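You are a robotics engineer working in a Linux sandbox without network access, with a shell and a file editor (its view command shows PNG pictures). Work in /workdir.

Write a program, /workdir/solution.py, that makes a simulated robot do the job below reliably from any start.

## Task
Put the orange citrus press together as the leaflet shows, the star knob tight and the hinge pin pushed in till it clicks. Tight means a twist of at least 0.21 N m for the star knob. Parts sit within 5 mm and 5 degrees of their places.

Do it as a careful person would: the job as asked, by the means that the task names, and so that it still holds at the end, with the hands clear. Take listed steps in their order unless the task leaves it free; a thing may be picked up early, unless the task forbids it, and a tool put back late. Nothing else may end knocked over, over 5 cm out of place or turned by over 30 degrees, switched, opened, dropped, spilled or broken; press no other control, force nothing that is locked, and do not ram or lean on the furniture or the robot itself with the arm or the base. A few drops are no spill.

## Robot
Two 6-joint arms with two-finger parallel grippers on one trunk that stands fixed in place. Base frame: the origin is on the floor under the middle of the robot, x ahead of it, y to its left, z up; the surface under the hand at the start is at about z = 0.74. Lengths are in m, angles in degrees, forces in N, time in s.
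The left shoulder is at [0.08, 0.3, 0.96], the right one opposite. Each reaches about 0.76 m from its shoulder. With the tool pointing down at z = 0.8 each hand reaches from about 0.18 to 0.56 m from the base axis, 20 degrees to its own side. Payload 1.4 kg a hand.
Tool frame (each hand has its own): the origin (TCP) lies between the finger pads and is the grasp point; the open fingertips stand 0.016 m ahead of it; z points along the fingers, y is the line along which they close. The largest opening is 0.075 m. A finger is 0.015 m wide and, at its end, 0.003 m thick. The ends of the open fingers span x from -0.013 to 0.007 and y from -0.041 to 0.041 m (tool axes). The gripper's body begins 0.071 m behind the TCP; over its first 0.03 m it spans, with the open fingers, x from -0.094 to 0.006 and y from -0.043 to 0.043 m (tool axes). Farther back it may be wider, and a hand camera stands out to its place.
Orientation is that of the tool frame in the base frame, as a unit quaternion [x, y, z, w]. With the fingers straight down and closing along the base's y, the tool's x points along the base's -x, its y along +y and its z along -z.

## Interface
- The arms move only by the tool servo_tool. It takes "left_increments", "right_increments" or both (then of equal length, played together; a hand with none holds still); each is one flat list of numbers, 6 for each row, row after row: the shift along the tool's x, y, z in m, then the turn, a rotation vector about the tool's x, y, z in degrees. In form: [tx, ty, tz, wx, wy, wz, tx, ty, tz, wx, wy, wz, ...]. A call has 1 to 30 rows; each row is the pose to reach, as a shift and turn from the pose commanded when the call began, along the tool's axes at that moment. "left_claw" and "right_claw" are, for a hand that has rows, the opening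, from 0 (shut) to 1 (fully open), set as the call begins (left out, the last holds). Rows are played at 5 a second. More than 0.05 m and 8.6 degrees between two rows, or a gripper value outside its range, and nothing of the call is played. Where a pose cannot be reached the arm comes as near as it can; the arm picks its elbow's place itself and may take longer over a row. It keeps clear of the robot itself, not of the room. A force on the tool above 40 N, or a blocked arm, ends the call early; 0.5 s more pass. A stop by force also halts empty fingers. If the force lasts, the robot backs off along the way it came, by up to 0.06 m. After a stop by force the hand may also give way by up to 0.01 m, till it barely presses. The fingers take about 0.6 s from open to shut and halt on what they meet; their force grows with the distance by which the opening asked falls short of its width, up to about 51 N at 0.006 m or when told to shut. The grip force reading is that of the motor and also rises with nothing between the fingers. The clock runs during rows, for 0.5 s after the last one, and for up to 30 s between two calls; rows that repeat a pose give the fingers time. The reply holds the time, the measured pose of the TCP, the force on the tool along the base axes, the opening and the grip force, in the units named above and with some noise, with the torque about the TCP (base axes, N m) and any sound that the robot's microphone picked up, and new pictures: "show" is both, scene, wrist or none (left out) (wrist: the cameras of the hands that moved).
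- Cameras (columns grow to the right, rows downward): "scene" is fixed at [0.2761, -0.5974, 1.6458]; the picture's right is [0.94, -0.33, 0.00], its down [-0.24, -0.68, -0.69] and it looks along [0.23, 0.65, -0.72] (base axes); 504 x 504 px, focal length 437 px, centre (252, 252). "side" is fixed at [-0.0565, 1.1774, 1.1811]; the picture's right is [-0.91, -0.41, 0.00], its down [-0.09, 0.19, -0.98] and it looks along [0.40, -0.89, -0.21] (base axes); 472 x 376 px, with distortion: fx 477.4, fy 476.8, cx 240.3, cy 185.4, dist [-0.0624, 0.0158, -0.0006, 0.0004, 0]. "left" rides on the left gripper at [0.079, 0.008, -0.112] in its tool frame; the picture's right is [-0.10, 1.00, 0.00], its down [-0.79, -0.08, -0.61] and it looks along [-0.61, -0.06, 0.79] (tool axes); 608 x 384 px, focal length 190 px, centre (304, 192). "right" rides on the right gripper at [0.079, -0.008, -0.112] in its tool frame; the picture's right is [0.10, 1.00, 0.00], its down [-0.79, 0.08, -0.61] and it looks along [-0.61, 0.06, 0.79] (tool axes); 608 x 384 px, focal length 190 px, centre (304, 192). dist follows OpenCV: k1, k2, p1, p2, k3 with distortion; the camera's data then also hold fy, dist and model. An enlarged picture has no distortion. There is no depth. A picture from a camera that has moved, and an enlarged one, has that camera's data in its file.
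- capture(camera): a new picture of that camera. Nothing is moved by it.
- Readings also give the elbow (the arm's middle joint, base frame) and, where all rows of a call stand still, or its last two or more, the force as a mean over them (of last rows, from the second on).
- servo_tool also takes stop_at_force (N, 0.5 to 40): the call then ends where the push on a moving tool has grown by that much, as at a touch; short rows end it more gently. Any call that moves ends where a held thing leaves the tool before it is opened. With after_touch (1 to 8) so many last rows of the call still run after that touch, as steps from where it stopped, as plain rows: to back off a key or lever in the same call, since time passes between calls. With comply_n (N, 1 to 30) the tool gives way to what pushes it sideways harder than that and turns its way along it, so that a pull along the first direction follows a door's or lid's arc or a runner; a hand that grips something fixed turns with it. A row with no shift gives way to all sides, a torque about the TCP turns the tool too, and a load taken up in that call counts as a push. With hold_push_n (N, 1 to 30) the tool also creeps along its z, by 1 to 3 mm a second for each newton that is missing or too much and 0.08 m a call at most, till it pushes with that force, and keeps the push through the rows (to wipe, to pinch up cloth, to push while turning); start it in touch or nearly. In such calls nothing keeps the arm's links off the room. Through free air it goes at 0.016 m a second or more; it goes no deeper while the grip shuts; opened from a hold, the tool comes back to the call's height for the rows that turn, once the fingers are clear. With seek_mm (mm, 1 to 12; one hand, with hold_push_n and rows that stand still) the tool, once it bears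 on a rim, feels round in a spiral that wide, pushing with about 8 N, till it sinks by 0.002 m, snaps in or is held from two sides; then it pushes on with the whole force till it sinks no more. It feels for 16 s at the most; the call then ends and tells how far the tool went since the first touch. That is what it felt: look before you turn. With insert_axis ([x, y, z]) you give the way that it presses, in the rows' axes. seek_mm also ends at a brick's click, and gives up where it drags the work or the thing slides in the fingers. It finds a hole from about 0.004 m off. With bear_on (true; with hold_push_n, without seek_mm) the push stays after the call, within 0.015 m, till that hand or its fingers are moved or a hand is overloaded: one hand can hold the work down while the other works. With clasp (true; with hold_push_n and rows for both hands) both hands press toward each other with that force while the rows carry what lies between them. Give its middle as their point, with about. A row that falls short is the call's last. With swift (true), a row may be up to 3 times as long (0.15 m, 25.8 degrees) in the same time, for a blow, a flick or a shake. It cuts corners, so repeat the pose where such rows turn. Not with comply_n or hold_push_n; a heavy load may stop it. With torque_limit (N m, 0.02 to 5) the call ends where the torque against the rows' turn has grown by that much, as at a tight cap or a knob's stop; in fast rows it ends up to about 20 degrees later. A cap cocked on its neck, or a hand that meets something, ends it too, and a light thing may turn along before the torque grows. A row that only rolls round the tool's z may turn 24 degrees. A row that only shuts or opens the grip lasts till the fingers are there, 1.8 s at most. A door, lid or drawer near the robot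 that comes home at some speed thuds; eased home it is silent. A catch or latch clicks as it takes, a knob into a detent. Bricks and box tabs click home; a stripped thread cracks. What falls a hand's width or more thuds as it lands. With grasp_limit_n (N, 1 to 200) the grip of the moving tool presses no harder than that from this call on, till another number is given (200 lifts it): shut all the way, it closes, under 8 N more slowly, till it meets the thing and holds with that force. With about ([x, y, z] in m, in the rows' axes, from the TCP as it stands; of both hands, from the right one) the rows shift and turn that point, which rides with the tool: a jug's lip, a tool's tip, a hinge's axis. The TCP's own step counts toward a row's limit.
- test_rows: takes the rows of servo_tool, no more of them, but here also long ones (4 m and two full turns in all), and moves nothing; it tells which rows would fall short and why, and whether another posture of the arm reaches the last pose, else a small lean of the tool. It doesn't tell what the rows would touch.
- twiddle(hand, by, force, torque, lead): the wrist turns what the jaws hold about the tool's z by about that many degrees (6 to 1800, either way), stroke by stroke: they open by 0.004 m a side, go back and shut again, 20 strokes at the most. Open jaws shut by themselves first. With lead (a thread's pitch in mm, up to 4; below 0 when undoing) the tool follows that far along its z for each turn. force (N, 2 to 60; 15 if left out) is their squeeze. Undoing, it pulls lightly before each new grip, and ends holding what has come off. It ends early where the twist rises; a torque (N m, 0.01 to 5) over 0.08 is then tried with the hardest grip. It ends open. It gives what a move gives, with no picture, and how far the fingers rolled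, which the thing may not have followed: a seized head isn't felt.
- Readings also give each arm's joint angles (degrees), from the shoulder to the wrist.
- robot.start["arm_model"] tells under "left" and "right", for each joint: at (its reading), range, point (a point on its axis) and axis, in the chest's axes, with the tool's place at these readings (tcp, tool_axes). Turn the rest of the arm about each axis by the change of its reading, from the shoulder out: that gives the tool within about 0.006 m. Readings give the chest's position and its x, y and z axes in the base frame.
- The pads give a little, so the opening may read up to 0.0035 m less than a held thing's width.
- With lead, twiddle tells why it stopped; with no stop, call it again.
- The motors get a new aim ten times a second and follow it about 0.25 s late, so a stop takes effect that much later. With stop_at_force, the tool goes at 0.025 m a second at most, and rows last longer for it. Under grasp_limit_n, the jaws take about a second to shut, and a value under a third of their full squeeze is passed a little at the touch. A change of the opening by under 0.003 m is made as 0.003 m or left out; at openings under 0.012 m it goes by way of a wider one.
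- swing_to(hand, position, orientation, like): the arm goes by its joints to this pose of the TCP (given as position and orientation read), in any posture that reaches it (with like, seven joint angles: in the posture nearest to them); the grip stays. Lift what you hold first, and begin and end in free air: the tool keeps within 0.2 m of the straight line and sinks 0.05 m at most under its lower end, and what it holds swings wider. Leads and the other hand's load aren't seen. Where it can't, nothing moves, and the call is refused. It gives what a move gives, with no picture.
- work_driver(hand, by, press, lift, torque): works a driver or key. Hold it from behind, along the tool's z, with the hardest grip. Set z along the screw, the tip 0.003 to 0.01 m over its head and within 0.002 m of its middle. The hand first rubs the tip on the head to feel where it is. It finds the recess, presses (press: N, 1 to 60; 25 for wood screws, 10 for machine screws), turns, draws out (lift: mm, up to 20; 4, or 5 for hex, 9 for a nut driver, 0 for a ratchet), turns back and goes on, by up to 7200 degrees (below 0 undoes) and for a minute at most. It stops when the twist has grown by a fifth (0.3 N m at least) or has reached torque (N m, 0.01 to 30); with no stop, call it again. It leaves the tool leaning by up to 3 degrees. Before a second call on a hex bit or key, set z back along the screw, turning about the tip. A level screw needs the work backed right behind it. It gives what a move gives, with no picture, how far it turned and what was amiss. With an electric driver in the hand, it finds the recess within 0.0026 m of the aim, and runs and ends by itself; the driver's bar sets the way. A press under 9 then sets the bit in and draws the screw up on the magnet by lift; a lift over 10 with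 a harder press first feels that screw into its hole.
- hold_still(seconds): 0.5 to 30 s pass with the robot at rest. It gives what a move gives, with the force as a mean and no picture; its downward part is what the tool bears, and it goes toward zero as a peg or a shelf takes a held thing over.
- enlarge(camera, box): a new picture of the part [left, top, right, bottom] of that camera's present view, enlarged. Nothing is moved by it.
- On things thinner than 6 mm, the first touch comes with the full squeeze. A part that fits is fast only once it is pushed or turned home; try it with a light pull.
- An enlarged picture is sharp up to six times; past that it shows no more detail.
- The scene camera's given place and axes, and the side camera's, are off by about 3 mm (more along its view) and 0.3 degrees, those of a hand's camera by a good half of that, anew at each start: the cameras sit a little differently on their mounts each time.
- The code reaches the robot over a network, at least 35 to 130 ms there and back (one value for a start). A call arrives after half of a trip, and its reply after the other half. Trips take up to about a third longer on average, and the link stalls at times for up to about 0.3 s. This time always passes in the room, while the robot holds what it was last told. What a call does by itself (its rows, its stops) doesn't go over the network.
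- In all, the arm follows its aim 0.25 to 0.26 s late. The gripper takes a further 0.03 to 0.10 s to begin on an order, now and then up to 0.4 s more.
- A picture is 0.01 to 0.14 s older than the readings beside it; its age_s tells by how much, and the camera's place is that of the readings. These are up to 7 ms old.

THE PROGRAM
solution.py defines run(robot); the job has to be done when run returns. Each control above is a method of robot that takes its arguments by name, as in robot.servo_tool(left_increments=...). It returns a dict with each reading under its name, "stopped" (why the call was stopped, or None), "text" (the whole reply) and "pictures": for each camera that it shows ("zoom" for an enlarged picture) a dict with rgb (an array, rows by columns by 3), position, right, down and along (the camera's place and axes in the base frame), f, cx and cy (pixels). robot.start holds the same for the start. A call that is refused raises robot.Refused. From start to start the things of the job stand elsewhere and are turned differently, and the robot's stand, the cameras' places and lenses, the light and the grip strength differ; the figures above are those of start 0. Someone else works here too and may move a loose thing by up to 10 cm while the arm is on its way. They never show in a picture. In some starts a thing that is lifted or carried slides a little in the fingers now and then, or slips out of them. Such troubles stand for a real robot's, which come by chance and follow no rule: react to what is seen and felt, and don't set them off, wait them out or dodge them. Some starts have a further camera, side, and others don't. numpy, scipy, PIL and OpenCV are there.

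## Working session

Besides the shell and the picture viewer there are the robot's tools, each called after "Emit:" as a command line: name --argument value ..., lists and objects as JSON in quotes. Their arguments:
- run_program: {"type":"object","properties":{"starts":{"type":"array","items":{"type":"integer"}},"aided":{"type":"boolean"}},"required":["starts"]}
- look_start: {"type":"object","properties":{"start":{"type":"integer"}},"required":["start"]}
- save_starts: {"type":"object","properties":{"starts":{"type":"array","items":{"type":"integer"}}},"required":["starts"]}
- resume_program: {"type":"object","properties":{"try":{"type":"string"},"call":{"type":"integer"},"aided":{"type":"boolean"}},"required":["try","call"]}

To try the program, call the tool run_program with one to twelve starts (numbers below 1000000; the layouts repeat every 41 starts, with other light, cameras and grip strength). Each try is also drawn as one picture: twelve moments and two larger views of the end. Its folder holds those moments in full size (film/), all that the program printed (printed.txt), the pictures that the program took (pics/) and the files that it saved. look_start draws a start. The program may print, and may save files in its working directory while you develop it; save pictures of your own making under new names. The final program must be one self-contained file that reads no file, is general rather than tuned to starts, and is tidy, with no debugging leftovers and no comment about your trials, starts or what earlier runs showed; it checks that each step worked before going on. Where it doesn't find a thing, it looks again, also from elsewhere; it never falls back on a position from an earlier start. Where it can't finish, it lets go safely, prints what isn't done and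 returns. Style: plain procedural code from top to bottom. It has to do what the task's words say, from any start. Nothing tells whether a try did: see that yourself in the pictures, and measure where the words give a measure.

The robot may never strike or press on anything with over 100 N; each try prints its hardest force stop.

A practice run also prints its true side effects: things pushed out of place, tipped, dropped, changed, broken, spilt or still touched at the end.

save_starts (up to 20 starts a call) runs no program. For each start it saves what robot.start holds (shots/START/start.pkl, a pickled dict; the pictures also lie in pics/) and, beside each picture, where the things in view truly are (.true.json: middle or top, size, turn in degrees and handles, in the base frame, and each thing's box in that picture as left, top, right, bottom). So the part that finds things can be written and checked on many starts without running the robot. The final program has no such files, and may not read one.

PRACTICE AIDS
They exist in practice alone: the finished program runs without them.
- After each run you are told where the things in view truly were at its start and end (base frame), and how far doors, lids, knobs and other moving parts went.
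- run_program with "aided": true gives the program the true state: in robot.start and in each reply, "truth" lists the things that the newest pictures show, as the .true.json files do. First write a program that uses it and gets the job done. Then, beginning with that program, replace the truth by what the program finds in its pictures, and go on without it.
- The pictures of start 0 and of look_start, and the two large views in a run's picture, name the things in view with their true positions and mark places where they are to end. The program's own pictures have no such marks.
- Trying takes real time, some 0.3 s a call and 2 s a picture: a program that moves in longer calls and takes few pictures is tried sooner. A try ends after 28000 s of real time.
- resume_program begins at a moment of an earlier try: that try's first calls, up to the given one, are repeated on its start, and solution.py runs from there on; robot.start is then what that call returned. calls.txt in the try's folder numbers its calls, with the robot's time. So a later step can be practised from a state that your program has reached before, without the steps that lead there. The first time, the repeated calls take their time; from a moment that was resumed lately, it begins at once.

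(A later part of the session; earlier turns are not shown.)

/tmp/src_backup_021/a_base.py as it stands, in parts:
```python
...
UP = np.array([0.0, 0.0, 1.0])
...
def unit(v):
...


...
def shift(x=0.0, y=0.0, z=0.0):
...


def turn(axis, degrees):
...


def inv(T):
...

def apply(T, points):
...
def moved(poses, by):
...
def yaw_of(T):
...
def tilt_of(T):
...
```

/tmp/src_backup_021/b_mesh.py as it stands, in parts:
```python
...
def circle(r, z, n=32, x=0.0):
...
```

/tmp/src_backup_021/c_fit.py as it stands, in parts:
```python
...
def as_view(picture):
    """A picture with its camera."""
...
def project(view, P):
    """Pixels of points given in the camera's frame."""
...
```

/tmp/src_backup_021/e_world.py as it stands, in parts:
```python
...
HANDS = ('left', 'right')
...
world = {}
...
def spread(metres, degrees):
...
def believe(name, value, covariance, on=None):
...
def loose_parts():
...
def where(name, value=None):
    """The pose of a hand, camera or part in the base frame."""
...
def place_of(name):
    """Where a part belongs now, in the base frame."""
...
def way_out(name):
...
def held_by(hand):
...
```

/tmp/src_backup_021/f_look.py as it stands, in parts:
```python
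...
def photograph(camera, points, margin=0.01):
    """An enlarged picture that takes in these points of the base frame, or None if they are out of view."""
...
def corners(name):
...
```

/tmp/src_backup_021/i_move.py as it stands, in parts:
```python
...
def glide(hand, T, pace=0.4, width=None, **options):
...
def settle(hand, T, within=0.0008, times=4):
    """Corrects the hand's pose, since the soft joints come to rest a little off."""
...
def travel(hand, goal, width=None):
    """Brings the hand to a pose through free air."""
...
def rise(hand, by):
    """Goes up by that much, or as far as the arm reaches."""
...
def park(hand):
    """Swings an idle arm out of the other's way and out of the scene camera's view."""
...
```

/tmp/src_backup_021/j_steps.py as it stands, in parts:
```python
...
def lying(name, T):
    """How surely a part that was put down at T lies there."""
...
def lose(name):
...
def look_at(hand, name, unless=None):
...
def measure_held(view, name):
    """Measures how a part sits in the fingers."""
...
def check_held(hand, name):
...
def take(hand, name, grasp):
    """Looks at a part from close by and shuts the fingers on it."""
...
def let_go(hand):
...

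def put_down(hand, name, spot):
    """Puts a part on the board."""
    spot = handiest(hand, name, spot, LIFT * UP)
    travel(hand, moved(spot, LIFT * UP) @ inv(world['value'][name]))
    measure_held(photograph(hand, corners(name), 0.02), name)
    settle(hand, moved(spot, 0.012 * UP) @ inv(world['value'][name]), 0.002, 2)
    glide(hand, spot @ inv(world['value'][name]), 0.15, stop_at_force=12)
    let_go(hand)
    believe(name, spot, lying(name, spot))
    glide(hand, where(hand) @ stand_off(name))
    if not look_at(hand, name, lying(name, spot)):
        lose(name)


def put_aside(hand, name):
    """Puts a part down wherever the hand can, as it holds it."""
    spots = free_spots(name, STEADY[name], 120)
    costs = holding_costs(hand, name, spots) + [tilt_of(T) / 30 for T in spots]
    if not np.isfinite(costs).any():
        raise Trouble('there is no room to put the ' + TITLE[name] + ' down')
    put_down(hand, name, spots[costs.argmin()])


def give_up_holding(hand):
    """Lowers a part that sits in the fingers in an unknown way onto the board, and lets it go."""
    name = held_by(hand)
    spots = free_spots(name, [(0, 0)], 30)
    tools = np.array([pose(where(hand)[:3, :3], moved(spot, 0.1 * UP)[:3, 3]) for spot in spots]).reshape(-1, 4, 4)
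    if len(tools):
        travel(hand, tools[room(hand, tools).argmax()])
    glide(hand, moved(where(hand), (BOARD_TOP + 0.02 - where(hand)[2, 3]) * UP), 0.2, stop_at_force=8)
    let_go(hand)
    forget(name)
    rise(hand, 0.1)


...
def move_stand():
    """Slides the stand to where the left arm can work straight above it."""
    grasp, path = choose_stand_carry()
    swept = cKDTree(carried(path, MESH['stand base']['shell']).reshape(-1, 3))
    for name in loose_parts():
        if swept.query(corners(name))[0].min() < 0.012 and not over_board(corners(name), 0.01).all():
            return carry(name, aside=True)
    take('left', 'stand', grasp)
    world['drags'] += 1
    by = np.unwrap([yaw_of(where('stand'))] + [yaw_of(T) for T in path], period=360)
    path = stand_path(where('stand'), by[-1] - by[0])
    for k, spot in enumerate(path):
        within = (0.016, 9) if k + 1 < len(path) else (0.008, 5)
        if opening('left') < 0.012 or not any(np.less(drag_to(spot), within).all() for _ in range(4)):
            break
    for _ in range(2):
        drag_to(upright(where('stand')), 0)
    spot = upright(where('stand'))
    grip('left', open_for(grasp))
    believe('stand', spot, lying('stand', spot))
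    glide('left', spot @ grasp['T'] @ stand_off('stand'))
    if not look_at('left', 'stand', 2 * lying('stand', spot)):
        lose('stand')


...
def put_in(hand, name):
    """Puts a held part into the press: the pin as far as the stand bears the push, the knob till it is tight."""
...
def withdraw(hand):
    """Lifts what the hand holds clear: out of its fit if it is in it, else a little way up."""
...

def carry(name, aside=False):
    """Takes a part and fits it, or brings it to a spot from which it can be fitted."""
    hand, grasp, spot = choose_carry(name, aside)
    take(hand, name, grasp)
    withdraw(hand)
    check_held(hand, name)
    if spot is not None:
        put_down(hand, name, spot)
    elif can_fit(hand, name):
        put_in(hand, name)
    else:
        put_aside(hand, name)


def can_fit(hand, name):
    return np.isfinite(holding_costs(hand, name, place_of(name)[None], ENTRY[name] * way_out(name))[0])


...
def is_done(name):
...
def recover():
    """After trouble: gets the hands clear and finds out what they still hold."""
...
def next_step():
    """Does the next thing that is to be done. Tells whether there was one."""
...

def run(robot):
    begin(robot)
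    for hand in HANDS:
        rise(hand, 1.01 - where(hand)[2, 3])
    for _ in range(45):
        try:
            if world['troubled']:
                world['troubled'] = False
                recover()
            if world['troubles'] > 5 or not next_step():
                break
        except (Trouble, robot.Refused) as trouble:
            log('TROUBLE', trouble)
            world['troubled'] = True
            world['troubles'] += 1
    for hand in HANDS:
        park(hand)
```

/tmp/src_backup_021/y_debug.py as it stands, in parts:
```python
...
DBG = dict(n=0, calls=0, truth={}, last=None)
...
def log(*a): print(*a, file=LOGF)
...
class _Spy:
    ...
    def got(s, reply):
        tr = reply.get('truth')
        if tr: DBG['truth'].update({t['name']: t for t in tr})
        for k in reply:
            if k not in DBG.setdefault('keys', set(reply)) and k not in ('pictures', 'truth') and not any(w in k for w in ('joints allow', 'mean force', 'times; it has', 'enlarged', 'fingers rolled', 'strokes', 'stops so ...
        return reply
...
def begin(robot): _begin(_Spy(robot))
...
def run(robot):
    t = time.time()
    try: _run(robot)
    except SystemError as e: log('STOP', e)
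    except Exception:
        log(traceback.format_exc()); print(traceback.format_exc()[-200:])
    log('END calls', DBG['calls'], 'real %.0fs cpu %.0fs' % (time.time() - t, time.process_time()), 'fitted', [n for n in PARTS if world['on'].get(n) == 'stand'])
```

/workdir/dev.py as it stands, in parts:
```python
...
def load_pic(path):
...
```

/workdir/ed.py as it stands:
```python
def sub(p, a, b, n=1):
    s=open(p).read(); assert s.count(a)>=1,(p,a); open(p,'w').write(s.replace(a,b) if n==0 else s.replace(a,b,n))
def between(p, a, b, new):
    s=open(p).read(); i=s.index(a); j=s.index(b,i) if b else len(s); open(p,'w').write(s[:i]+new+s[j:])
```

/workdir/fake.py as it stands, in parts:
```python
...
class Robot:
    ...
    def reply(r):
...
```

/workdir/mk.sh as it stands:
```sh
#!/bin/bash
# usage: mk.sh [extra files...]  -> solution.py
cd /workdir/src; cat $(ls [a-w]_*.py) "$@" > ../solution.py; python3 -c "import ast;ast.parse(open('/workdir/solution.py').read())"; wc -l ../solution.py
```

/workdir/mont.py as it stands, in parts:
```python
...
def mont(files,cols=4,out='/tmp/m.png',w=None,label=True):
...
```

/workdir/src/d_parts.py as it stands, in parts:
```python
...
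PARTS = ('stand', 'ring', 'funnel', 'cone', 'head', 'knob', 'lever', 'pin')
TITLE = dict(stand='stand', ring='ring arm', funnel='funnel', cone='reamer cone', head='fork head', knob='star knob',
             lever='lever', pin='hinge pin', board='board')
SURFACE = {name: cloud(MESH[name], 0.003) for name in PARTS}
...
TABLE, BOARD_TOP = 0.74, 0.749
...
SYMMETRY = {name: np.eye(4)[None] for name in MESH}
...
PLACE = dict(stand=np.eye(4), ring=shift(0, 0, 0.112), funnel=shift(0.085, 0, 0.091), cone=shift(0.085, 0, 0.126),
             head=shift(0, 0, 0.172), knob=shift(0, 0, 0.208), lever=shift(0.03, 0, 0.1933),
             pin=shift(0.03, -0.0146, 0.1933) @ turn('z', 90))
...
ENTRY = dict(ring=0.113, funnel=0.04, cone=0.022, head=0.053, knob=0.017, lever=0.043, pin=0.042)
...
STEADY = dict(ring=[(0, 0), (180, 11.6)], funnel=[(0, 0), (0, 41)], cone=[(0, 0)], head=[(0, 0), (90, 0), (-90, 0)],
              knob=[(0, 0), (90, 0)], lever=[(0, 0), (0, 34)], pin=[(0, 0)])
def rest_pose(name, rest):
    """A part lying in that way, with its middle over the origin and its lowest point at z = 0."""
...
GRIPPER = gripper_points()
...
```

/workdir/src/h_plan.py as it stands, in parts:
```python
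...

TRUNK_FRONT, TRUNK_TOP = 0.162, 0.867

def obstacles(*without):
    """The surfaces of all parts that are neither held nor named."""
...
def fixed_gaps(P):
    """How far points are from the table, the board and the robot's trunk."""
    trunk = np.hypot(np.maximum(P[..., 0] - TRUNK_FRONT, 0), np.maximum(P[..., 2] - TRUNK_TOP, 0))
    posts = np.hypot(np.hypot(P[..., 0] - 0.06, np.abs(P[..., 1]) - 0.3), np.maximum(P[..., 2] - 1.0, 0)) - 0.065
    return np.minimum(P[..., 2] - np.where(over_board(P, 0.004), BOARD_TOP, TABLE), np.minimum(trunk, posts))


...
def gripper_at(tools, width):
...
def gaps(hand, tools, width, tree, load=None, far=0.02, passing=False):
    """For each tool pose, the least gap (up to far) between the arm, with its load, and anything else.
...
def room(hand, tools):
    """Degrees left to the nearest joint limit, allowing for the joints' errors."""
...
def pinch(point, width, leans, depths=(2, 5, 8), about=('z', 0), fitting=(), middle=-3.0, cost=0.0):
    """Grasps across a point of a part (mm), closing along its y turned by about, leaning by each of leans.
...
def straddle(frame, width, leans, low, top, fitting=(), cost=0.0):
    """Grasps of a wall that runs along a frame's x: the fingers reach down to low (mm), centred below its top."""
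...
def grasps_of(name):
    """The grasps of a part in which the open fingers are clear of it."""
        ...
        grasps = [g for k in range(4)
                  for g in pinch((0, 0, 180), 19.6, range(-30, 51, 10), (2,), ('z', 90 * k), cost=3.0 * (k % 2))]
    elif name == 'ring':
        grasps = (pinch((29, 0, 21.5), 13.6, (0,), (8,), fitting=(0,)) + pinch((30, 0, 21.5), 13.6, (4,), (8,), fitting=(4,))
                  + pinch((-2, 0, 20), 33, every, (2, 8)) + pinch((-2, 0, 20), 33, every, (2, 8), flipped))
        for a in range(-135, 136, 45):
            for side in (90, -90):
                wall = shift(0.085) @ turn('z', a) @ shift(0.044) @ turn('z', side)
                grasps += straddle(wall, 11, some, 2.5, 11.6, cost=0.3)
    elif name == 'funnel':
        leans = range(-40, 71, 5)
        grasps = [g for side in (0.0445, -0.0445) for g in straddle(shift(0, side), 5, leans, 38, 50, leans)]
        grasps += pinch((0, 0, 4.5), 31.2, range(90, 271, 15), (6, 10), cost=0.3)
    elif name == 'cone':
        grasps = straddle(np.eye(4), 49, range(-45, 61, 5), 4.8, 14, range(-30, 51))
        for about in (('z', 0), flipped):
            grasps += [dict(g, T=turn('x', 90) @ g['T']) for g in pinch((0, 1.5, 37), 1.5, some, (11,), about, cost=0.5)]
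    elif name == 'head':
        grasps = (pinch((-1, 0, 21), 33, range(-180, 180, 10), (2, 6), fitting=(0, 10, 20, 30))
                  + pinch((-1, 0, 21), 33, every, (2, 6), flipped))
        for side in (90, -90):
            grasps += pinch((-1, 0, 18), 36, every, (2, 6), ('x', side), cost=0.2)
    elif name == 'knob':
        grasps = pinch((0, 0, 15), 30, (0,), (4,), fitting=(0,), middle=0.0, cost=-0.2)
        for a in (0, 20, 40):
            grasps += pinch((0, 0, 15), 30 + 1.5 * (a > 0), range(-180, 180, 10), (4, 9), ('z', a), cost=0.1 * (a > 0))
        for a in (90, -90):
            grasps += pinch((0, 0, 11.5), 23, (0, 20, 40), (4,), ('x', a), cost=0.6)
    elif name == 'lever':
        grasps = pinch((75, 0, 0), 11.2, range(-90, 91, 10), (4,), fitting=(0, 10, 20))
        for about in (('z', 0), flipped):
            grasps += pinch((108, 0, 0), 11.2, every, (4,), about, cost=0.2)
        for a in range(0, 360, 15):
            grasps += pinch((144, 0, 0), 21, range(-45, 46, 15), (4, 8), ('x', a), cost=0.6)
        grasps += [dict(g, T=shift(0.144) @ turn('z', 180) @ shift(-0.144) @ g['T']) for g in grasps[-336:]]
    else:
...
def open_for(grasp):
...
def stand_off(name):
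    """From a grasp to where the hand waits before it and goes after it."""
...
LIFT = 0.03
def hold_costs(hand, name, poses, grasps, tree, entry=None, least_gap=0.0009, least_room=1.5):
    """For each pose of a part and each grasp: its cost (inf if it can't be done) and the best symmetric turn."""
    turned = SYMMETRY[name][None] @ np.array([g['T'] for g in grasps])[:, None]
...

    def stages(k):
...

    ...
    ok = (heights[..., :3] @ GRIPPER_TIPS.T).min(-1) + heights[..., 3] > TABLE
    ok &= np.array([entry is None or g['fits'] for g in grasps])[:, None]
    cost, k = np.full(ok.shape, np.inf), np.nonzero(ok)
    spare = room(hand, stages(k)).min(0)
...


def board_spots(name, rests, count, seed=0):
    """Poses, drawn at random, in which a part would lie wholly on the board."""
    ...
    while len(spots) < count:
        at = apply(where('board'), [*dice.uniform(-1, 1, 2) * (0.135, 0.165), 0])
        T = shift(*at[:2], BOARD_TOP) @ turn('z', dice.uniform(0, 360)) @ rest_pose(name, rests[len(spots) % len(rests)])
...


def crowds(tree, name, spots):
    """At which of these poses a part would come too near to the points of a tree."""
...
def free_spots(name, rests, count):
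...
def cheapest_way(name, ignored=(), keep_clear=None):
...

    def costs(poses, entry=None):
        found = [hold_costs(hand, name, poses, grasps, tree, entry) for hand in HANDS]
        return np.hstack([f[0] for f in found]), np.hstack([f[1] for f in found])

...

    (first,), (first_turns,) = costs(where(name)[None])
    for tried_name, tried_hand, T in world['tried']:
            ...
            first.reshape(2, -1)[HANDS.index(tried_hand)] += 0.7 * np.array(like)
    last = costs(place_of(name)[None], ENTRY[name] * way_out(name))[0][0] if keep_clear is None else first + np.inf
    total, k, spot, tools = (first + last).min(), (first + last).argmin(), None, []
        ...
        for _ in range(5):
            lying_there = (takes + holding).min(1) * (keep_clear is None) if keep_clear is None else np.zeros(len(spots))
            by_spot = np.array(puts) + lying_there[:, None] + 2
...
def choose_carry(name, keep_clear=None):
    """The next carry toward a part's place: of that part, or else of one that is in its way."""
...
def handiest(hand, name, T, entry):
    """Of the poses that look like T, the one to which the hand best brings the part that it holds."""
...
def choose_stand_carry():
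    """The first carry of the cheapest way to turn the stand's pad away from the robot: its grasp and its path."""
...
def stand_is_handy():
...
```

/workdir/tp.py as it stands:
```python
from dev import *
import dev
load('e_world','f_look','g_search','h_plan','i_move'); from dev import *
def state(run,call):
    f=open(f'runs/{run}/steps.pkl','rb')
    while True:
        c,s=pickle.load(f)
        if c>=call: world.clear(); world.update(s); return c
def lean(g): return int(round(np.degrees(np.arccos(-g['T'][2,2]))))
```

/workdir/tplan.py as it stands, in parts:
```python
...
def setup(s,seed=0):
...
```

```bash
cd /workdir && python3 - <<'E'
from tplan import *
for s in (23,35):
  setup(s)
  name='knob'; G=grasps_of(name); tree=obstacles(name); print(where(name)[:3,2:].T, len(G))
  rows=[]
  for h in HANDS:
    for g in G:
      tools=where(name)@SYMMETRY[name]@g['T']
      r=np.minimum(room(h,tools),room(h,tools@stand_off(name))); gp=np.minimum(gaps(h,tools,open_for(g),tree),gaps(h,tools@stand_off(name),open_for(g),tree))
      for k in range(6):
        if r[k]>0 and tools[k][2,2]<-.5: rows.append((gp[k],h,lean(g),g['width'],r[k],tools[k],g))
  rows.sort(key=lambda r:-r[0])
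  for gp,h,l,w,r,T,g in rows[:6]:
    P,m=gripper_at(T[None],open_for(g)); f=fixed_gaps(P[0])-m; k=f.argmin()
    print(h,l,w,'%.0f %.1f'%(r,1000*gp),T[:3,2],T[:3,1],'worst pt',1000*GRIPPER[0][k],P[0][k],f[k])
E
```

```text
[[-0.996 -0.087  0.   ]
 [ 0.181 -0.173  0.754]] 223
left 120 0.0315 16 -0.7 [-0.485 -0.193 -0.853] [-0.086  0.981 -0.174] worst pt [ 7.  0. -8.] [ 0.16  -0.146  0.771] -0.0006818181818181818
right 120 0.0315 41 -0.7 [-0.511  0.106 -0.853] [-0.086  0.981  0.174] worst pt [ 7.  0. -8.] [ 0.161 -0.153  0.78 ] -0.0006818181818181818
right 120 0.0315 33 -0.7 [-0.485 -0.193 -0.853] [-0.086  0.981 -0.174] worst pt [ 7.  0. -8.] [ 0.16  -0.146  0.771] -0.0006818181818181818
right 110 0.0315 34 -1.6 [-0.355  0.133 -0.925] [-0.086  0.981  0.174] worst pt [  7.  19. -28.] [ 0.162 -0.137  0.801] -0.0015782490553191625
left 110 0.0315 22 -1.7 [-0.326 -0.192 -0.925] [-0.086  0.981 -0.174] worst pt [  7.     12.454 -29.664] [ 0.162 -0.13   0.788] -0.0017191883469044643
right 110 0.0315 41 -1.7 [-0.326 -0.192 -0.925] [-0.086  0.981 -0.174] worst pt [  7.     12.454 -29.664] [ 0.162 -0.13   0.788] -0.0017191883469044643
[[-0.995 -0.105  0.   ]
 [ 0.194 -0.288  0.754]] 223
right 120 0.0315 38 -2.9 [-0.482 -0.202 -0.853] [-0.103  0.979 -0.174] worst pt [-25.601   1.79    2.254] [ 0.196 -0.261  0.746] -0.002859214185516268
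right 120 0.0315 38 -3.6 [-0.513  0.097 -0.853] [-0.103  0.979  0.174] worst pt [-22.664  -6.01    3.961] [ 0.198 -0.318  0.745] -0.0036018630984148148
right 120 0.0315 39 -4.9 [-0.482 -0.202 -0.853] [-0.103  0.979 -0.174] worst pt [-35.   9.  -8.] [ 0.206 -0.253  0.745] -0.004940556432281261
right 120 0.0315 39 -7.1 [-0.513  0.097 -0.853] [-0.103  0.979  0.174] worst pt [-25.601  -1.79    2.254] [ 0.199 -0.313  0.742] -0.007123556845278434
left 130 0.03 6 -7.9 [-0.599 -0.448 -0.663] [ 0.091 -0.861  0.5  ] worst pt [ 7. -3. 16.] [ 0.178 -0.27   0.732] -0.007912564041217984
left 110 0.03 12 -9.6 [-0.291 -0.503 -0.814] [-0.091  0.861 -0.5  ] worst pt [  68.   20. -102.] [ 0.138 -0.211  0.857] -0.009599999999999997
```

```bash
cd /workdir && python3 - <<'E'
from dev import *
ims=[]
for s in (23,35,12,7,3,29):
    p=load_pic(f'shots/{s}/pics/000_scene.png'); v=as_view(p)
    im=cv2.resize(p['rgb'][...,::-1],None,fx=2,fy=2,interpolation=cv2.INTER_CUBIC); im=np.uint8(255*(im/255.)**.5)
    for z,c in ((.867,(0,255,0)),(.827,(0,255,255))):
        P=np.array([(.162,y,z) for y in np.linspace(-.45,.45,31)]+[(x,-.45,z) for x in np.linspace(-.1,.162,8)])
        for u,w in 2*project(v,apply(inv(v['camera']),P)): cv2.circle(im,(int(u),int(w)),2,c,-1)
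    ims.append(im[100:900,:560])
mont(ims,3,w=420)
E
```

```text
(no output)
```

View /tmp/m.png

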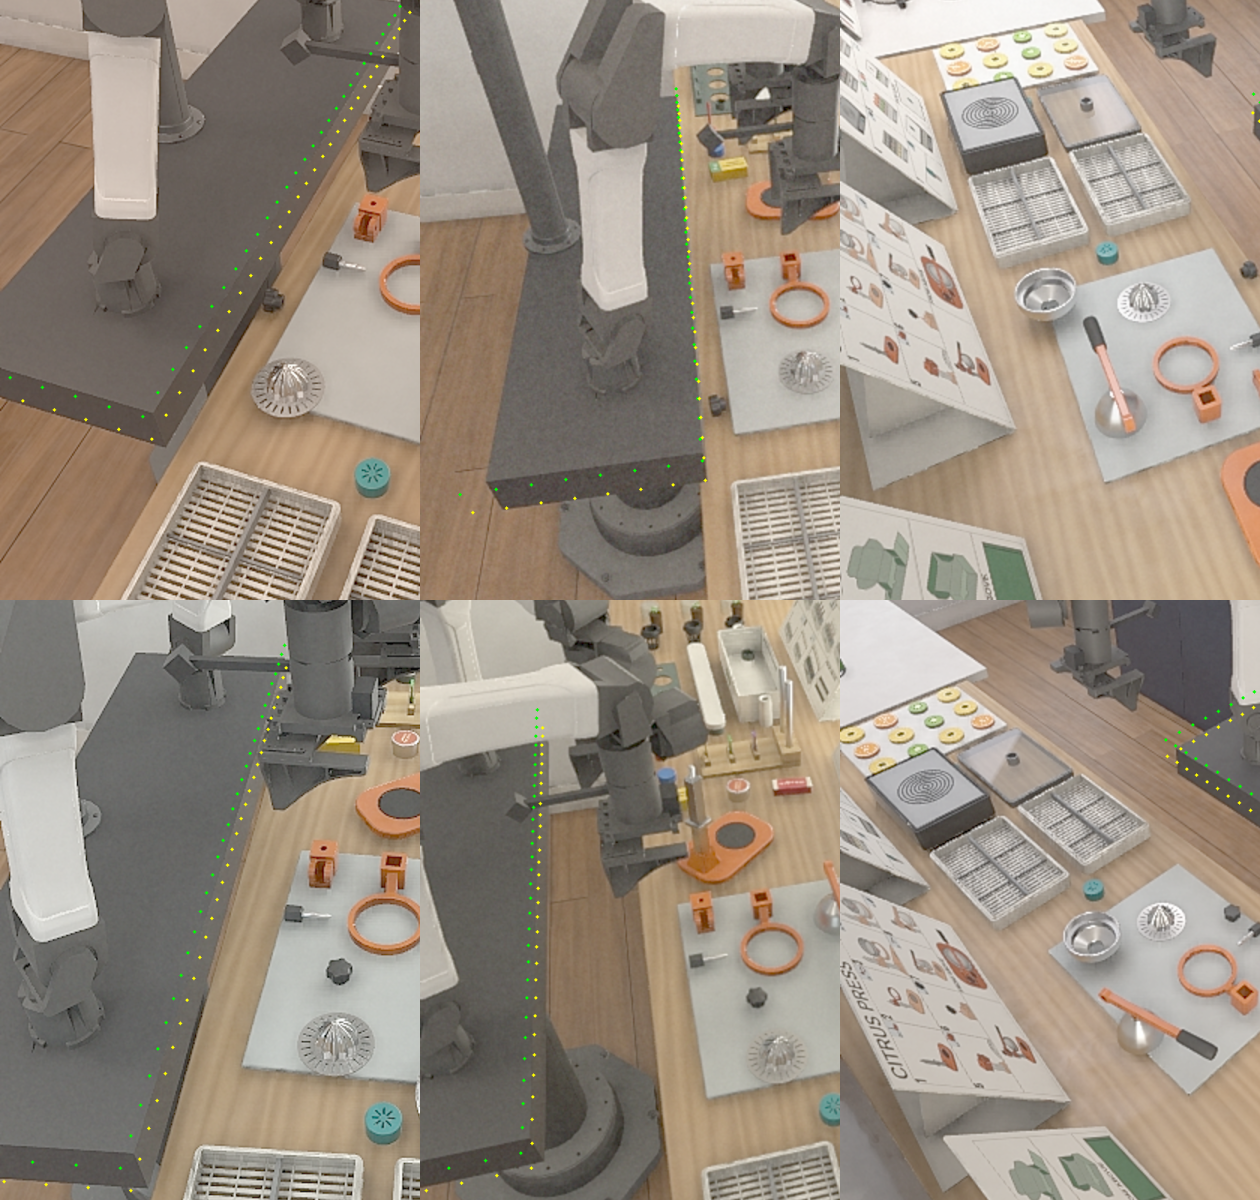

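```bash
cd /workdir && python3 - <<'E'
from dev import *
obs={23:((156,413),(166,444)),35:((282,456),(286,483)),7:((139,557),(146,587)),3:((126,541),(128,572)),29:((336,151),(339,175))}
for j in (0,1):
    A=np.zeros((3,3)); b=np.zeros(3); rays=[]
    for s,o in obs.items():
        v=as_view(load_pic(f'shots/{s}/pics/000_scene.png')); u=np.array([o[j][0]/.75/2,(o[j][1]/.75+100)/2])
        d=unit(v['camera'][:3,:3]@[*((u-v['centre'])/v['f']),1]); c=v['camera'][:3,3]; M=np.eye(3)-np.outer(d,d); A+=M; b+=M@c; rays.append((M,c))
    p=np.linalg.solve(A,b); print(p,[np.round(1000*M@(p-c),1) for M,c in rays])
E
```

```text
[ 0.166 -0.429  0.846] [array([ 4.5,  2.9, -0.8]), array([4.7, 0.7, 0.2]), array([-1.3, -0.4,  0.3]), array([-15.9,   0.1,   4.1]), array([ 8. , -3.2, -3.7])]
[ 0.16  -0.429  0.784] [array([ 2.2,  0.4, -0.9]), array([-0.1, -0.7, -0.4]), array([-0.7, -3.2, -1.3]), array([-8.3,  6.5,  5.2]), array([ 6.9, -3.1, -2.7])]
```

```bash
cd /workdir && python3 - <<'E'
from ed import *
p='src/h_plan.py'
sub(p,"TRUNK_FRONT, TRUNK_TOP = 0.162, 0.867","SLAB_FRONT, SLAB_MIDDLE, SLAB_HALF = 0.165, 0.82, 0.037  # The slab that bears the arms.")
sub(p,"np.hypot(np.maximum(P[..., 0] - TRUNK_FRONT, 0), np.maximum(P[..., 2] - TRUNK_TOP, 0))","np.hypot(np.maximum(P[..., 0] - SLAB_FRONT, 0), np.maximum(np.abs(P[..., 2] - SLAB_MIDDLE) - SLAB_HALF, 0))")
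sub(p,'''        for a in (0, 20, 40):
            grasps += pinch((0, 0, 15), 30 + 1.5 * (a > 0), range(-180, 180, 10), (4, 9), ('z', a), cost=0.1 * (a > 0))
''','''        level = np.degrees(np.arctan2(where(name)[2, 1], where(name)[2, 0])) % 60
        for a in (0, 30, level)[:2 + (tilt_of(where(name)) % 160 > 20)]:
            grasps += pinch((0, 0, 15), 30 + 1.5 * (a > 0), range(-180, 180, 10), (4, 8, 12), ('z', a), cost=0.1 * (a > 0))
''')
E
grep -n TRUNK src/*.py; python3 - <<'E'
from tplan import *
setup(31); world['value']['stand']=shift(.33,.2,.74)
for n in PARTS[1:5]: believe(n,PLACE[n],spread(.001,1),'stand')
world['value']['knob']=shift(.45,-.1,.749)@rest_pose('knob',(180,0))
name='knob'; G=grasps_of(name); tree=obstacles(name); print(len(G))
def rl(g):
    z=g['T'][:3,2]; return int(round(np.degrees(np.arccos(-z[2]))))*(1 if g['T'][2,0]<=1e-6 else -1)
for rest in ((180,0),(90,0),(0,0)):
    S=board_spots(name,[rest],100); S=S[~crowds(tree,name,S)]
    for h in HANDS:
        t=time.time(); c=hold_costs(h,name,S,G,tree)[0]
        d={}
        for g,x in zip(G,c.T):
            if np.isfinite(x).any() and g['width']>.025: d[rl(g)]=d.get(rl(g),0)+np.isfinite(x).sum()
        print(rest,h,len(S),sorted((k,int(v)) for k,v in d.items()),'%.1fs'%(time.time()-t))
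E
```

```text
223
(180, 0) left 86 [(-170, 46), (170, 55), (180, 52)] 2.5s
(180, 0) right 86 [(-170, 92), (170, 100), (180, 90)] 2.8s
(90, 0) left 87 [(-130, 6), (-120, 15), (-110, 24), (-100, 23), (-90, 29), (-80, 22), (-70, 30), (-60, 18), (-50, 16), (-40, 5), (50, 3), (60, 5), (70, 13), (80, 12), (90, 24), (100, 15), (110, 33), (120, 42), (130, 51), (140, 34)] 2.5s
(90, 0) right 87 [(-120, 47), (-110, 62), (-100, 63), (-90, 78), (-80, 66), (-70, 80), (-60, 44), (-50, 39), (-40, 6), (60, 14), (70, 40), (80, 40), (90, 63), (100, 65), (110, 73), (120, 83), (130, 81), (140, 33)] 2.8s
(0, 0) left 87 [(-40, 80), (-30, 116), (-20, 123), (-10, 162), (0, 179), (10, 126), (20, 153), (30, 194), (40, 367), (50, 354)] 4.4s
(0, 0) right 87 [(-40, 104), (-30, 208), (-20, 214), (-10, 297), (0, 323), (10, 264), (20, 248), (30, 314), (40, 496), (50, 399)] 5.3s
```

```bash
cd /workdir && python3 - <<'E'
from ed import *
p='src/h_plan.py'
sub(p,'''        for a in (90, -90):
            grasps += pinch((0, 0, 11.5)''','''        grasps += straddle(shift(0, 0, 0.023) @ turn('x', 180), 30, range(-50, 51, 10), 2.5, 12.8)
        for a in (90, -90):
            grasps += pinch((0, 0, 11.5)''')
E
(python3 tplan.py 31 35 > /tmp/a.txt 2>&1 & python3 tplan.py 23 34 > /tmp/b.txt 2>&1; wait); cat /tmp/a.txt /tmp/b.txt
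python3 - <<'E'
from tplan import *
setup(3); g,path=choose_stand_carry(); world['value']['stand']=path[-1]; print(where('stand')[:3,3])
name='ring'; G=grasps_of(name); F=[g for g in G if g['fits']]
tree=obstacles(*loose_parts())
print(hold_costs('left',name,place_of(name)[None],F,tree,ENTRY[name]*way_out(name))[0])
S=board_spots(name,[(0,0)],4000); c=hold_costs('left',name,S,F,tree)[0].min(1); ok=np.isfinite(c); print(ok.sum())
for T in S[ok][:8]: print(T[:2,3],yaw_of(T),[p for p in loose_parts() if crowds(cKDTree(corners(p)),name,T[None])[0]])
E
```

```text
31 7 st ring(l l30 6.0 6s) ring(l l4 2.7) funnel(r l65 3.5) cone(l l40 2.4) head(l l0 1.7) !!! no hand can take the star knob and bring it on 280s
35 13 st st ring(l l4 2.4) funnel(r l35 1.8) cone(r l35 2.1) head(l l20 1.1) knob(r l120 12.0 44s) knob(l l40 6.7 44s) knob(l l0 1.8) lever(r l10 5.0 19s) lever(l l20 1.3) pin(r l0 6.6) pin(l l10 2.5) 114s
23 6 st ring(l l4 2.3) funnel(r l35 1.9) cone(l l40 2.4) head(l l10 1.1) !!! no hand can take the star knob and bring it on 2s
34 13 st st ring(l l4 2.4) funnel(r l45 2.1) cone(l l35 2.0) head(l l10 4.3) head(l l30 1.2) knob(r l60 7.0 56s) knob(l l0 1.7) lever(r l45 6.0 15s) lever(l l20 1.4) pin(l l0 6.8) pin(l l10 2.5) 80s
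[0.345 0.109 0.74 ]
[[  inf 2.018]]
3
[ 0.389 -0.036] -20.691647697685784 ['ring', 'head']
[ 0.39  -0.035] -59.44899358269908 ['ring', 'head', 'pin']
[ 0.385 -0.041] -19.07600334695943 ['ring', 'head']
```

```bash
cd /workdir && python3 - <<'E'
from ed import *
p='src/h_plan.py'
between(p,"    cost, k = np.full(ok.shape","def board_spots(",'''    strain, cost, k = np.full(ok.shape, np.inf), np.full(ok.shape, np.inf), np.nonzero(ok)
    spare = room(hand, stages(k)).min(0)
    strain[k] = np.where(spare > least_room, 2 * np.exp(-np.abs(spare) / 5) + np.exp(-np.abs(spare) / 30), np.inf)
    # A round part's turns are checked for collisions from the handiest on, as long as one could be better.
    for turns in np.moveaxis(np.argsort(strain, -1)[..., :6], -1, 0):
        best_yet = cost.min(-1) - 0.15 * (len(poses) > 1)
        left = np.nonzero(np.take_along_axis(strain, turns[..., None], -1)[..., 0] < best_yet)
        for n in range(0, len(left[0]), 400):
            k = tuple(index[n:n + 400] for index in (*left, turns[left]))
            cost[k] = strain[k]
            for stage in range(2 if entry is None else 4):
                gap_left = gaps(hand, stages(k)[stage], width[k[1]], tree, far=0.008)
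                cost[k] += np.where(gap_left > least_gap, 0.5 * (1 - gap_left / 0.008) ** 2, np.inf)
                k = tuple(index[gap_left > least_gap] for index in k)
    return cost.min(-1) + [g['cost'] for g in grasps], cost.argmin(-1)


''')
sub(p,"[*dice.uniform(-1, 1, 2) * (0.135, 0.165), 0]","[*np.sin(dice.uniform(-1.4, 1.4, 2)) * (0.135, 0.165), 0]")
sub(p,"grasps += straddle(wall, 11, some, 2.5, 11.6, cost=0.3)","grasps += straddle(wall, 11, some, 2.5, 11.6, range(31) if abs(a) == 90 else (), 0.3)")
sub(p,"    ok &= np.array([entry is None or g['fits'] for g in grasps])[:, None]\n","    ok &= np.array([entry is None or g['fits'] for g in grasps])[:, None]\n")
E
cat > /tmp/pr.py <<'E'
import sys; sys.path.insert(0,'/workdir')
from tplan import *
import cProfile,pstats
setup(31); world['value']['stand']=shift(.33,.2,.74)
for n in PARTS[1:5]: believe(n,PLACE[n],spread(.001,1),'stand')
world['value']['knob']=shift(.45,-.1,.749)@rest_pose('knob',(180,0))
name='knob'; G=grasps_of(name); tree=obstacles(name); print(len(G))
def rl(g):
    z=g['T'][:3,2]; return int(round(np.degrees(np.arccos(-z[2]))))*(1 if g['T'][2,0]<=1e-6 else -1)
pr=cProfile.Profile(); pr.enable()
for rest in ((180,0),(90,0),(0,0)):
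    S=board_spots(name,[rest],100); S=S[~crowds(tree,name,S)]
    for h in HANDS:
        t=time.time(); c=hold_costs(h,name,S,G,tree)[0]
        d={}
        for g,x in zip(G,c.T):
            if np.isfinite(x).any() and g['width']>.025: d[rl(g)]=d.get(rl(g),0)+np.isfinite(x).sum()
        print(rest,h,len(S),sorted((k,int(v)) for k,v in d.items()),'%.1fs'%(time.time()-t))
pr.disable(); pstats.Stats(pr).sort_stats('tottime').print_stats(8)
E
python3 /tmp/pr.py | cut -c1-220; python3 tplan.py 3
```

```text
233
(180, 0) left 90 [(-170, 84), (-160, 43), (-150, 48), (-140, 58), (-130, 39), (140, 3), (150, 33), (160, 35), (170, 92), (180, 88)] 3.2s
(180, 0) right 90 [(-170, 129), (-160, 59), (-150, 77), (-140, 83), (-130, 31), (140, 5), (150, 45), (160, 47), (170, 142), (180, 134)] 3.3s
(90, 0) left 88 [(-130, 4), (-120, 11), (-110, 18), (-100, 26), (-90, 36), (-80, 19), (-70, 28), (-60, 16), (-50, 14), (-40, 7), (50, 2), (60, 5), (70, 14), (80, 15), (90, 21), (100, 17), (110, 33), (120, 39), (130, 45),
(90, 0) right 88 [(-120, 35), (-110, 55), (-100, 61), (-90, 77), (-80, 64), (-70, 74), (-60, 42), (-50, 33), (-40, 6), (50, 1), (60, 15), (70, 32), (80, 36), (90, 54), (100, 57), (110, 66), (120, 81), (130, 70), (140, 30
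(0, 0) left 89 [(-40, 88), (-30, 127), (-20, 131), (-10, 177), (0, 194), (10, 156), (20, 161), (30, 190), (40, 325), (50, 327)] 2.9s
(0, 0) right 89 [(-40, 119), (-30, 193), (-20, 202), (-10, 286), (0, 314), (10, 252), (20, 229), (30, 300), (40, 487), (50, 404)] 2.9s
         110705 function calls (109221 primitive calls) in 17.200 seconds

   Ordered by: internal time
   List reduced from 122 to 8 due to restriction <8>

   ncalls  tottime  percall  cumtime  percall filename:lineno(function)
      436   13.428    0.031   15.262    0.035 /workdir/src/h_plan.py:53(least)
      436    0.743    0.002    1.569    0.004 /workdir/src/h_plan.py:26(fixed_gaps)
      230    0.591    0.003    0.856    0.004 /workdir/src/a_base.py:108(arm_joints)
     7512    0.558    0.000    0.558    0.000 {method 'reduce' of 'numpy.ufunc' objects}
      218    0.243    0.001    0.468    0.002 /workdir/src/h_plan.py:43(gripper_at)
     1660    0.242    0.000    0.243    0.000 /workdir/src/a_base.py:44(apply)
      439    0.231    0.001    0.232    0.001 /workdir/src/a_base.py:48(carried)
      742    0.226    0.000    0.834    0.001 /workdir/src/h_plan.py:15(over_board)


3 12 st ring(l l30 4.7) funnel(r l40 2.1) cone(r l40 2.0) head(r l0 4.6) head(l l10 1.5) knob(r l0 5.4 14s) knob(l l0 2.3) lever(r l30 6.5 12s) lever(l l20 2.1) pin(r l0 7.1) pin(l l0 2.9) 31s
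```

```bash
cd /workdir && (python3 tplan.py 31 > /tmp/a.txt 2>&1 & python3 - <<'E' > /tmp/b.txt 2>&1
from tplan import *
for s in (23,31):
  setup(s)
  for k in range(3):
    if not stand_is_handy(): g,path=choose_stand_carry(); world['value']['stand']=path[-1]
  for n in PARTS[1:5]: believe(n,PLACE[n],spread(.001,1),'stand')
  name='knob'; G=grasps_of(name); tree=obstacles(name); print(where(name)[:3,2:].T, len(G), where('stand')[:3,3])
  rows=[]
  for h in HANDS:
    for g in G:
      tools=where(name)@SYMMETRY[name]@g['T']
      r=np.minimum(room(h,tools),room(h,tools@stand_off(name))); gp=np.minimum(gaps(h,tools,open_for(g),tree),gaps(h,tools@stand_off(name),open_for(g),tree))
      for k in range(6):
        if r[k]>0 and tools[k][2,2]<-.5: rows.append((gp[k],h,lean(g),g['width'],r[k],tools[k],g))
  rows.sort(key=lambda r:-r[0])
  for gp,h,l,w,r,T,g in rows[:6]:
    P,m=gripper_at(T[None],open_for(g)); f=fixed_gaps(P[0])-m; k=f.argmin()
    print(h,l,w,'%.0f %.1f'%(r,1000*gp),T[:3,2],T[:3,1],'worst pt',1000*GRIPPER[0][k],P[0][k],f[k])
E
wait); cat /tmp/a.txt /tmp/b.txt
```

```text
31 6 st ring(l l30 2.6) funnel(r l65 3.5) cone(l l40 2.4) head(l l0 1.7) !!! no hand can take the star knob and bring it on 202s
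[[-0.996 -0.087  0.   ]
 [ 0.181 -0.173  0.754]] 341 [0.29  0.164 0.74 ]
right 120 0.0315 37 -0.5 [-0.498 -0.044 -0.866] [-0.087  0.996  0.   ] worst pt [  7.      3.139 -16.322] [ 0.166 -0.145  0.786] -0.0005098939231559913
right 120 0.0315 37 -0.5 [-0.498 -0.044 -0.866] [-0.087  0.996  0.   ] worst pt [  7.      3.139 -16.322] [ 0.166 -0.145  0.786] -0.0005098939231559913
right 120 0.0315 39 -0.5 [-0.498 -0.044 -0.866] [-0.087  0.996  0.   ] worst pt [  7.  19. -28.] [ 0.166 -0.129  0.789] -0.0005108150362831338
right 120 0.0315 39 -0.5 [-0.498 -0.044 -0.866] [-0.087  0.996  0.   ] worst pt [  7.  19. -28.] [ 0.166 -0.129  0.789] -0.0005108150362831338
right 120 0.0315 38 -0.6 [-0.498 -0.044 -0.866] [-0.087  0.996  0.   ] worst pt [  7.      3.139 -16.322] [ 0.164 -0.146  0.782] -0.0006432250108238439
right 120 0.0315 38 -0.6 [-0.498 -0.044 -0.866] [-0.087  0.996  0.   ] worst pt [  7.      3.139 -16.322] [ 0.164 -0.146  0.782] -0.0006432250108238439
[[-0.     0.    -1.   ]
 [ 0.448  0.14   0.763]] 233 [0.345 0.234 0.74 ]
left 170 0.03 14 2.1 [-0.174  0.006 -0.985] [0.035 0.999 0.   ] worst pt [-13.   0.  16.] [0.459 0.165 0.742] 0.0021735187632465625
left 150 0.03 33 1.6 [ 0.265  0.424 -0.866] [ 0.848 -0.53  -0.   ] worst pt [-13.   0.  16.] [0.473 0.133 0.743] 0.0025000000000000577
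left 160 0.03 31 0.6 [ 0.181  0.29  -0.94 ] [ 0.848 -0.53  -0.   ] worst pt [-13.   0.  16.] [0.469 0.126 0.743] 0.0025000000000000577
left 180 0.03 26 0.0 [ 0.  0. -1.] [0.035 0.999 0.   ] worst pt [-13.   0.  16.] [0.459 0.165 0.74 ] 0.0
left 170 0.03 34 -0.6 [ 0.174 -0.006 -0.985] [0.035 0.999 0.   ] worst pt [ 7.  0. 16.] [0.439 0.165 0.742] 0.0021735187632466735
left 160 0.03 41 -0.7 [ 0.342 -0.012 -0.94 ] [ 0.035  0.999 -0.   ] worst pt [ 7.  0. 16.] [0.441 0.165 0.742] 0.0024999999999999467
```

```bash
cd /workdir && python3 - <<'E'
from ed import *
p='src/h_plan.py'
sub(p,'''        grasps += straddle(shift(0, 0, 0.023) @ turn('x', 180), 30, range(-50, 51, 10), 2.5, 12.8)
''','''        grasps += straddle(shift(0, 0, 0.023) @ turn('z', 30) @ turn('y', 180), 31.5, range(-50, 51, 10), 2.5, 12.8)
''')
sub(p,'''                cost[k] += np.where(gap_left > least_gap, 0.5 * (1 - gap_left / 0.008) ** 2, np.inf)
''','''                touching = np.maximum(0.0009 - gap_left, 0) * 1500 + 3 * (gap_left < 0.0009)
                cost[k] += np.where(gap_left > least_gap, 0.5 * (1 - gap_left / 0.008) ** 2 + touching, np.inf)
''')
sub(p,'''    def costs(poses, entry=None):
        found = [hold_costs(hand, name, poses, grasps, tree, entry) for hand in HANDS]''','''    def costs(poses, **options):
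        found = [hold_costs(hand, name, poses, grasps, tree, **options) for hand in HANDS]''')
sub(p,"costs(where(name)[None])","costs(where(name)[None], least_gap=-0.002)")
sub(p,"costs(place_of(name)[None], ENTRY[name] * way_out(name))","costs(place_of(name)[None], entry=ENTRY[name] * way_out(name))")
E
(python3 tplan.py 31 > /tmp/a.txt 2>&1 & python3 tplan.py 23 > /tmp/b.txt 2>&1; wait); cat /tmp/a.txt /tmp/b.txt
```

```text
31 12 st ring(l l30 2.6) funnel(r l65 3.5) cone(l l40 2.4) head(l l0 1.7) knob(l l150 11.9 14s) knob(r l60 7.0 21s) knob(l l0 1.8) lever(l l45 6.1 14s) lever(l l20 1.4) pin(l l0 7.0) pin(l l10 2.5) 56s
23 12 st ring(l l4 2.3) funnel(r l35 1.9) cone(l l40 2.4) head(l l10 1.1) knob(r l120 22.0 32s) knob(r l60 7.2 33s) knob(l l0 1.9) lever(r l15 4.9) lever(l l20 1.2) pin(r l0 6.6) pin(l l10 2.5) 76s
```

```bash
cd /workdir && python3 - <<'E'
from ed import *
p='src/j_steps.py'
between(p,"def put_down(","def put_aside(",'''def put_down(hand, name, spot, release=None):
    """Puts a part on the board at that spot. With release it is let go in that pose, from which it settles there."""
    release = spot if release is None else moved(release, (BOARD_TOP - apply(release, SURFACE[name])[:, 2].min()) * UP)
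    turned = inv(release) @ handiest(hand, name, release, LIFT * UP)
    spot, release = spot @ turned, release @ turned
    travel(hand, moved(release, LIFT * UP) @ inv(world['value'][name]))
    measure_held(photograph(hand, corners(name), 0.02), name)
    settle(hand, moved(release, 0.012 * UP) @ inv(world['value'][name]), 0.002, 2)
    glide(hand, release @ inv(world['value'][name]), 0.15, stop_at_force=12)
    let_go(hand)
    believe(name, spot, lying(name, spot))
    glide(hand, where(hand) @ stand_off(name))
    if not look_at(hand, name, lying(name, spot)):
        lose(name)


''')
sub(p,"free_spots(name, STEADY[name], 120)","free_spots(name, STEADY[name], 400)")
sub(p,"free_spots(name, [(0, 0)], 30)","free_spots(name, [(0, 0)], 200)")
sub(p,"return carry(name, aside=True)","return carry(name, keep_clear=swept)")
between(p,"def carry(","def can_fit(",'''def carry(name, keep_clear=None):
    """Takes a part and fits it, or brings it to a spot from which it can be fitted, or clears the way for that."""
    way = choose_carry(name, keep_clear)
    hand, name = way['hand'], way['name']
    take(hand, name, way['grasp'])
    withdraw(hand)
    check_held(hand, name)
    if way['spot'] is not None:
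        put_down(hand, name, way['spot'], way['release'] if name == 'knob' else None)
    elif can_fit(hand, name):
        put_in(hand, name)
    else:
        put_aside(hand, name)


''')
between(p,"def run(robot):",None,'''def let_go_safely(hand):
    """Puts down what the hand still holds, and takes it out of the way."""
    for step in (lambda: put_aside(hand, held_by(hand)), lambda: give_up_holding(hand), lambda: let_go(hand)):
        try:
            if held_by(hand):
                step()
        except (Trouble, world['robot'].Refused):
            pass
    try:
        park(hand)
    except (Trouble, world['robot'].Refused):
        rise(hand, 0.08)


def run(robot):
    begin(robot)
    for hand in HANDS:
        rise(hand, 1.01 - where(hand)[2, 3])
    troubles = []
    for _ in range(60):
        try:
            if world['troubled']:
                world['troubled'] = False
                recover()
            if len(troubles) > 11 or troubles[-4:].count(troubles[-1:] and troubles[-1]) == 4 or not next_step():
                break
        except (Trouble, robot.Refused) as trouble:
            log('TROUBLE', trouble)
            troubles.append(str(trouble))
            world.update(troubled=True, troubles=len(troubles))
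    for hand in HANDS:
        let_go_safely(hand)
    undone = [TITLE[name] for name in PARTS[1:] if not is_done(name)]
    if undone:
        print('Not done: ' + ', '.join(undone) + '. Last trouble: ' + (troubles or ['too many steps'])[-1])
''')
p='src/h_plan.py'
sub(p,"lying_there = (takes + holding).min(1) * (keep_clear is None) if keep_clear is None else np.zeros(len(spots))","lying_there = (takes + holding).min(1) if keep_clear is None else np.zeros(len(spots))")
E
./mk.sh y_debug.py && time python3 fake.py 3 2 && grep -v '^  ' /tmp/fk/log.txt | grep -v '^next_step\|^line_up\|^find\|^bring' | tr '\n' ' ' | cut -c1-1200
```

```text
2331 ../solution.py
  #336 s l n25  off [ 0. -0.  0.] 0.0 F[0 0 0] w75.0 
END calls 336 real 60s cpu 60s fitted ['ring', 'funnel', 'cone', 'head', 'knob', 'lever', 'pin']
survey(ring) #2 move_stand() #7 take(left stand lean20 w20) #7 take(left ring lean30 w11) #31 slide_in(left ring .) #46 leave(left ring .) #50 take(right funnel lean40 w5) #54 slide_in(right funnel .) #72 leave(right funnel .) #76 take(right cone lean35 w49) #80 slide_in(right cone .) #92 leave(right cone .) #96 take(right head lean0 w33) #100 put_down(right head . .) #108 take(left head lean10 w33) #116 slide_in(left head .) #134 leave(left head .) #138 take(right knob lean0 w30) #142 put_down(right knob . .) #152 take(left knob lean0 w30) #160 start_thread(left) #171 wiggle_in(left knob . 0.014 0.005 0.0015) #176 screw_down(left) #181 tighten(left 276.2 512.9) #228 take(right lever lean30 w21) #235 put_down(right lever . .) #246 take(left lever lean20 w11) #254 slide_in(left lever .) #273 wiggle_in(left lever . 0.023 0.012 0.0015) #273 leave(left lever .) #277 take(right pin lean0 w22) #281 put_down(right pin . .) #290 take(left pin lean0 w22) #298 push_pin(left .) #313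 leave(left pin . 0.002965) #318 click_pin() #322 END calls 336 real 60s cpu 60s fitted ['ring', 'funnel', 'cone', 'head', 'knob', 'lever', 'pin'] 
real	1m0.867s
user	0m59.313s
sys	0m0.842s
```

```bash
cd /workdir && python3 - <<'E'
from ed import *
sub('src/y_debug.py',"        tr = reply.get('truth')\n","        tr = reply.get('truth'); DBG['t'] = reply.get('time_s', DBG.get('t', 0))\n        if DBG['t'] > 1500: raise SystemError('time')\n")
sub('src/y_debug.py',"log('END calls', DBG['calls'],","log('END calls', DBG['calls'], 'sim %.0fs' % DBG['t'], 'fast', sorted(world['fast']),")
E
./mk.sh y_debug.py
```

```text
2332 ../solution.py
```

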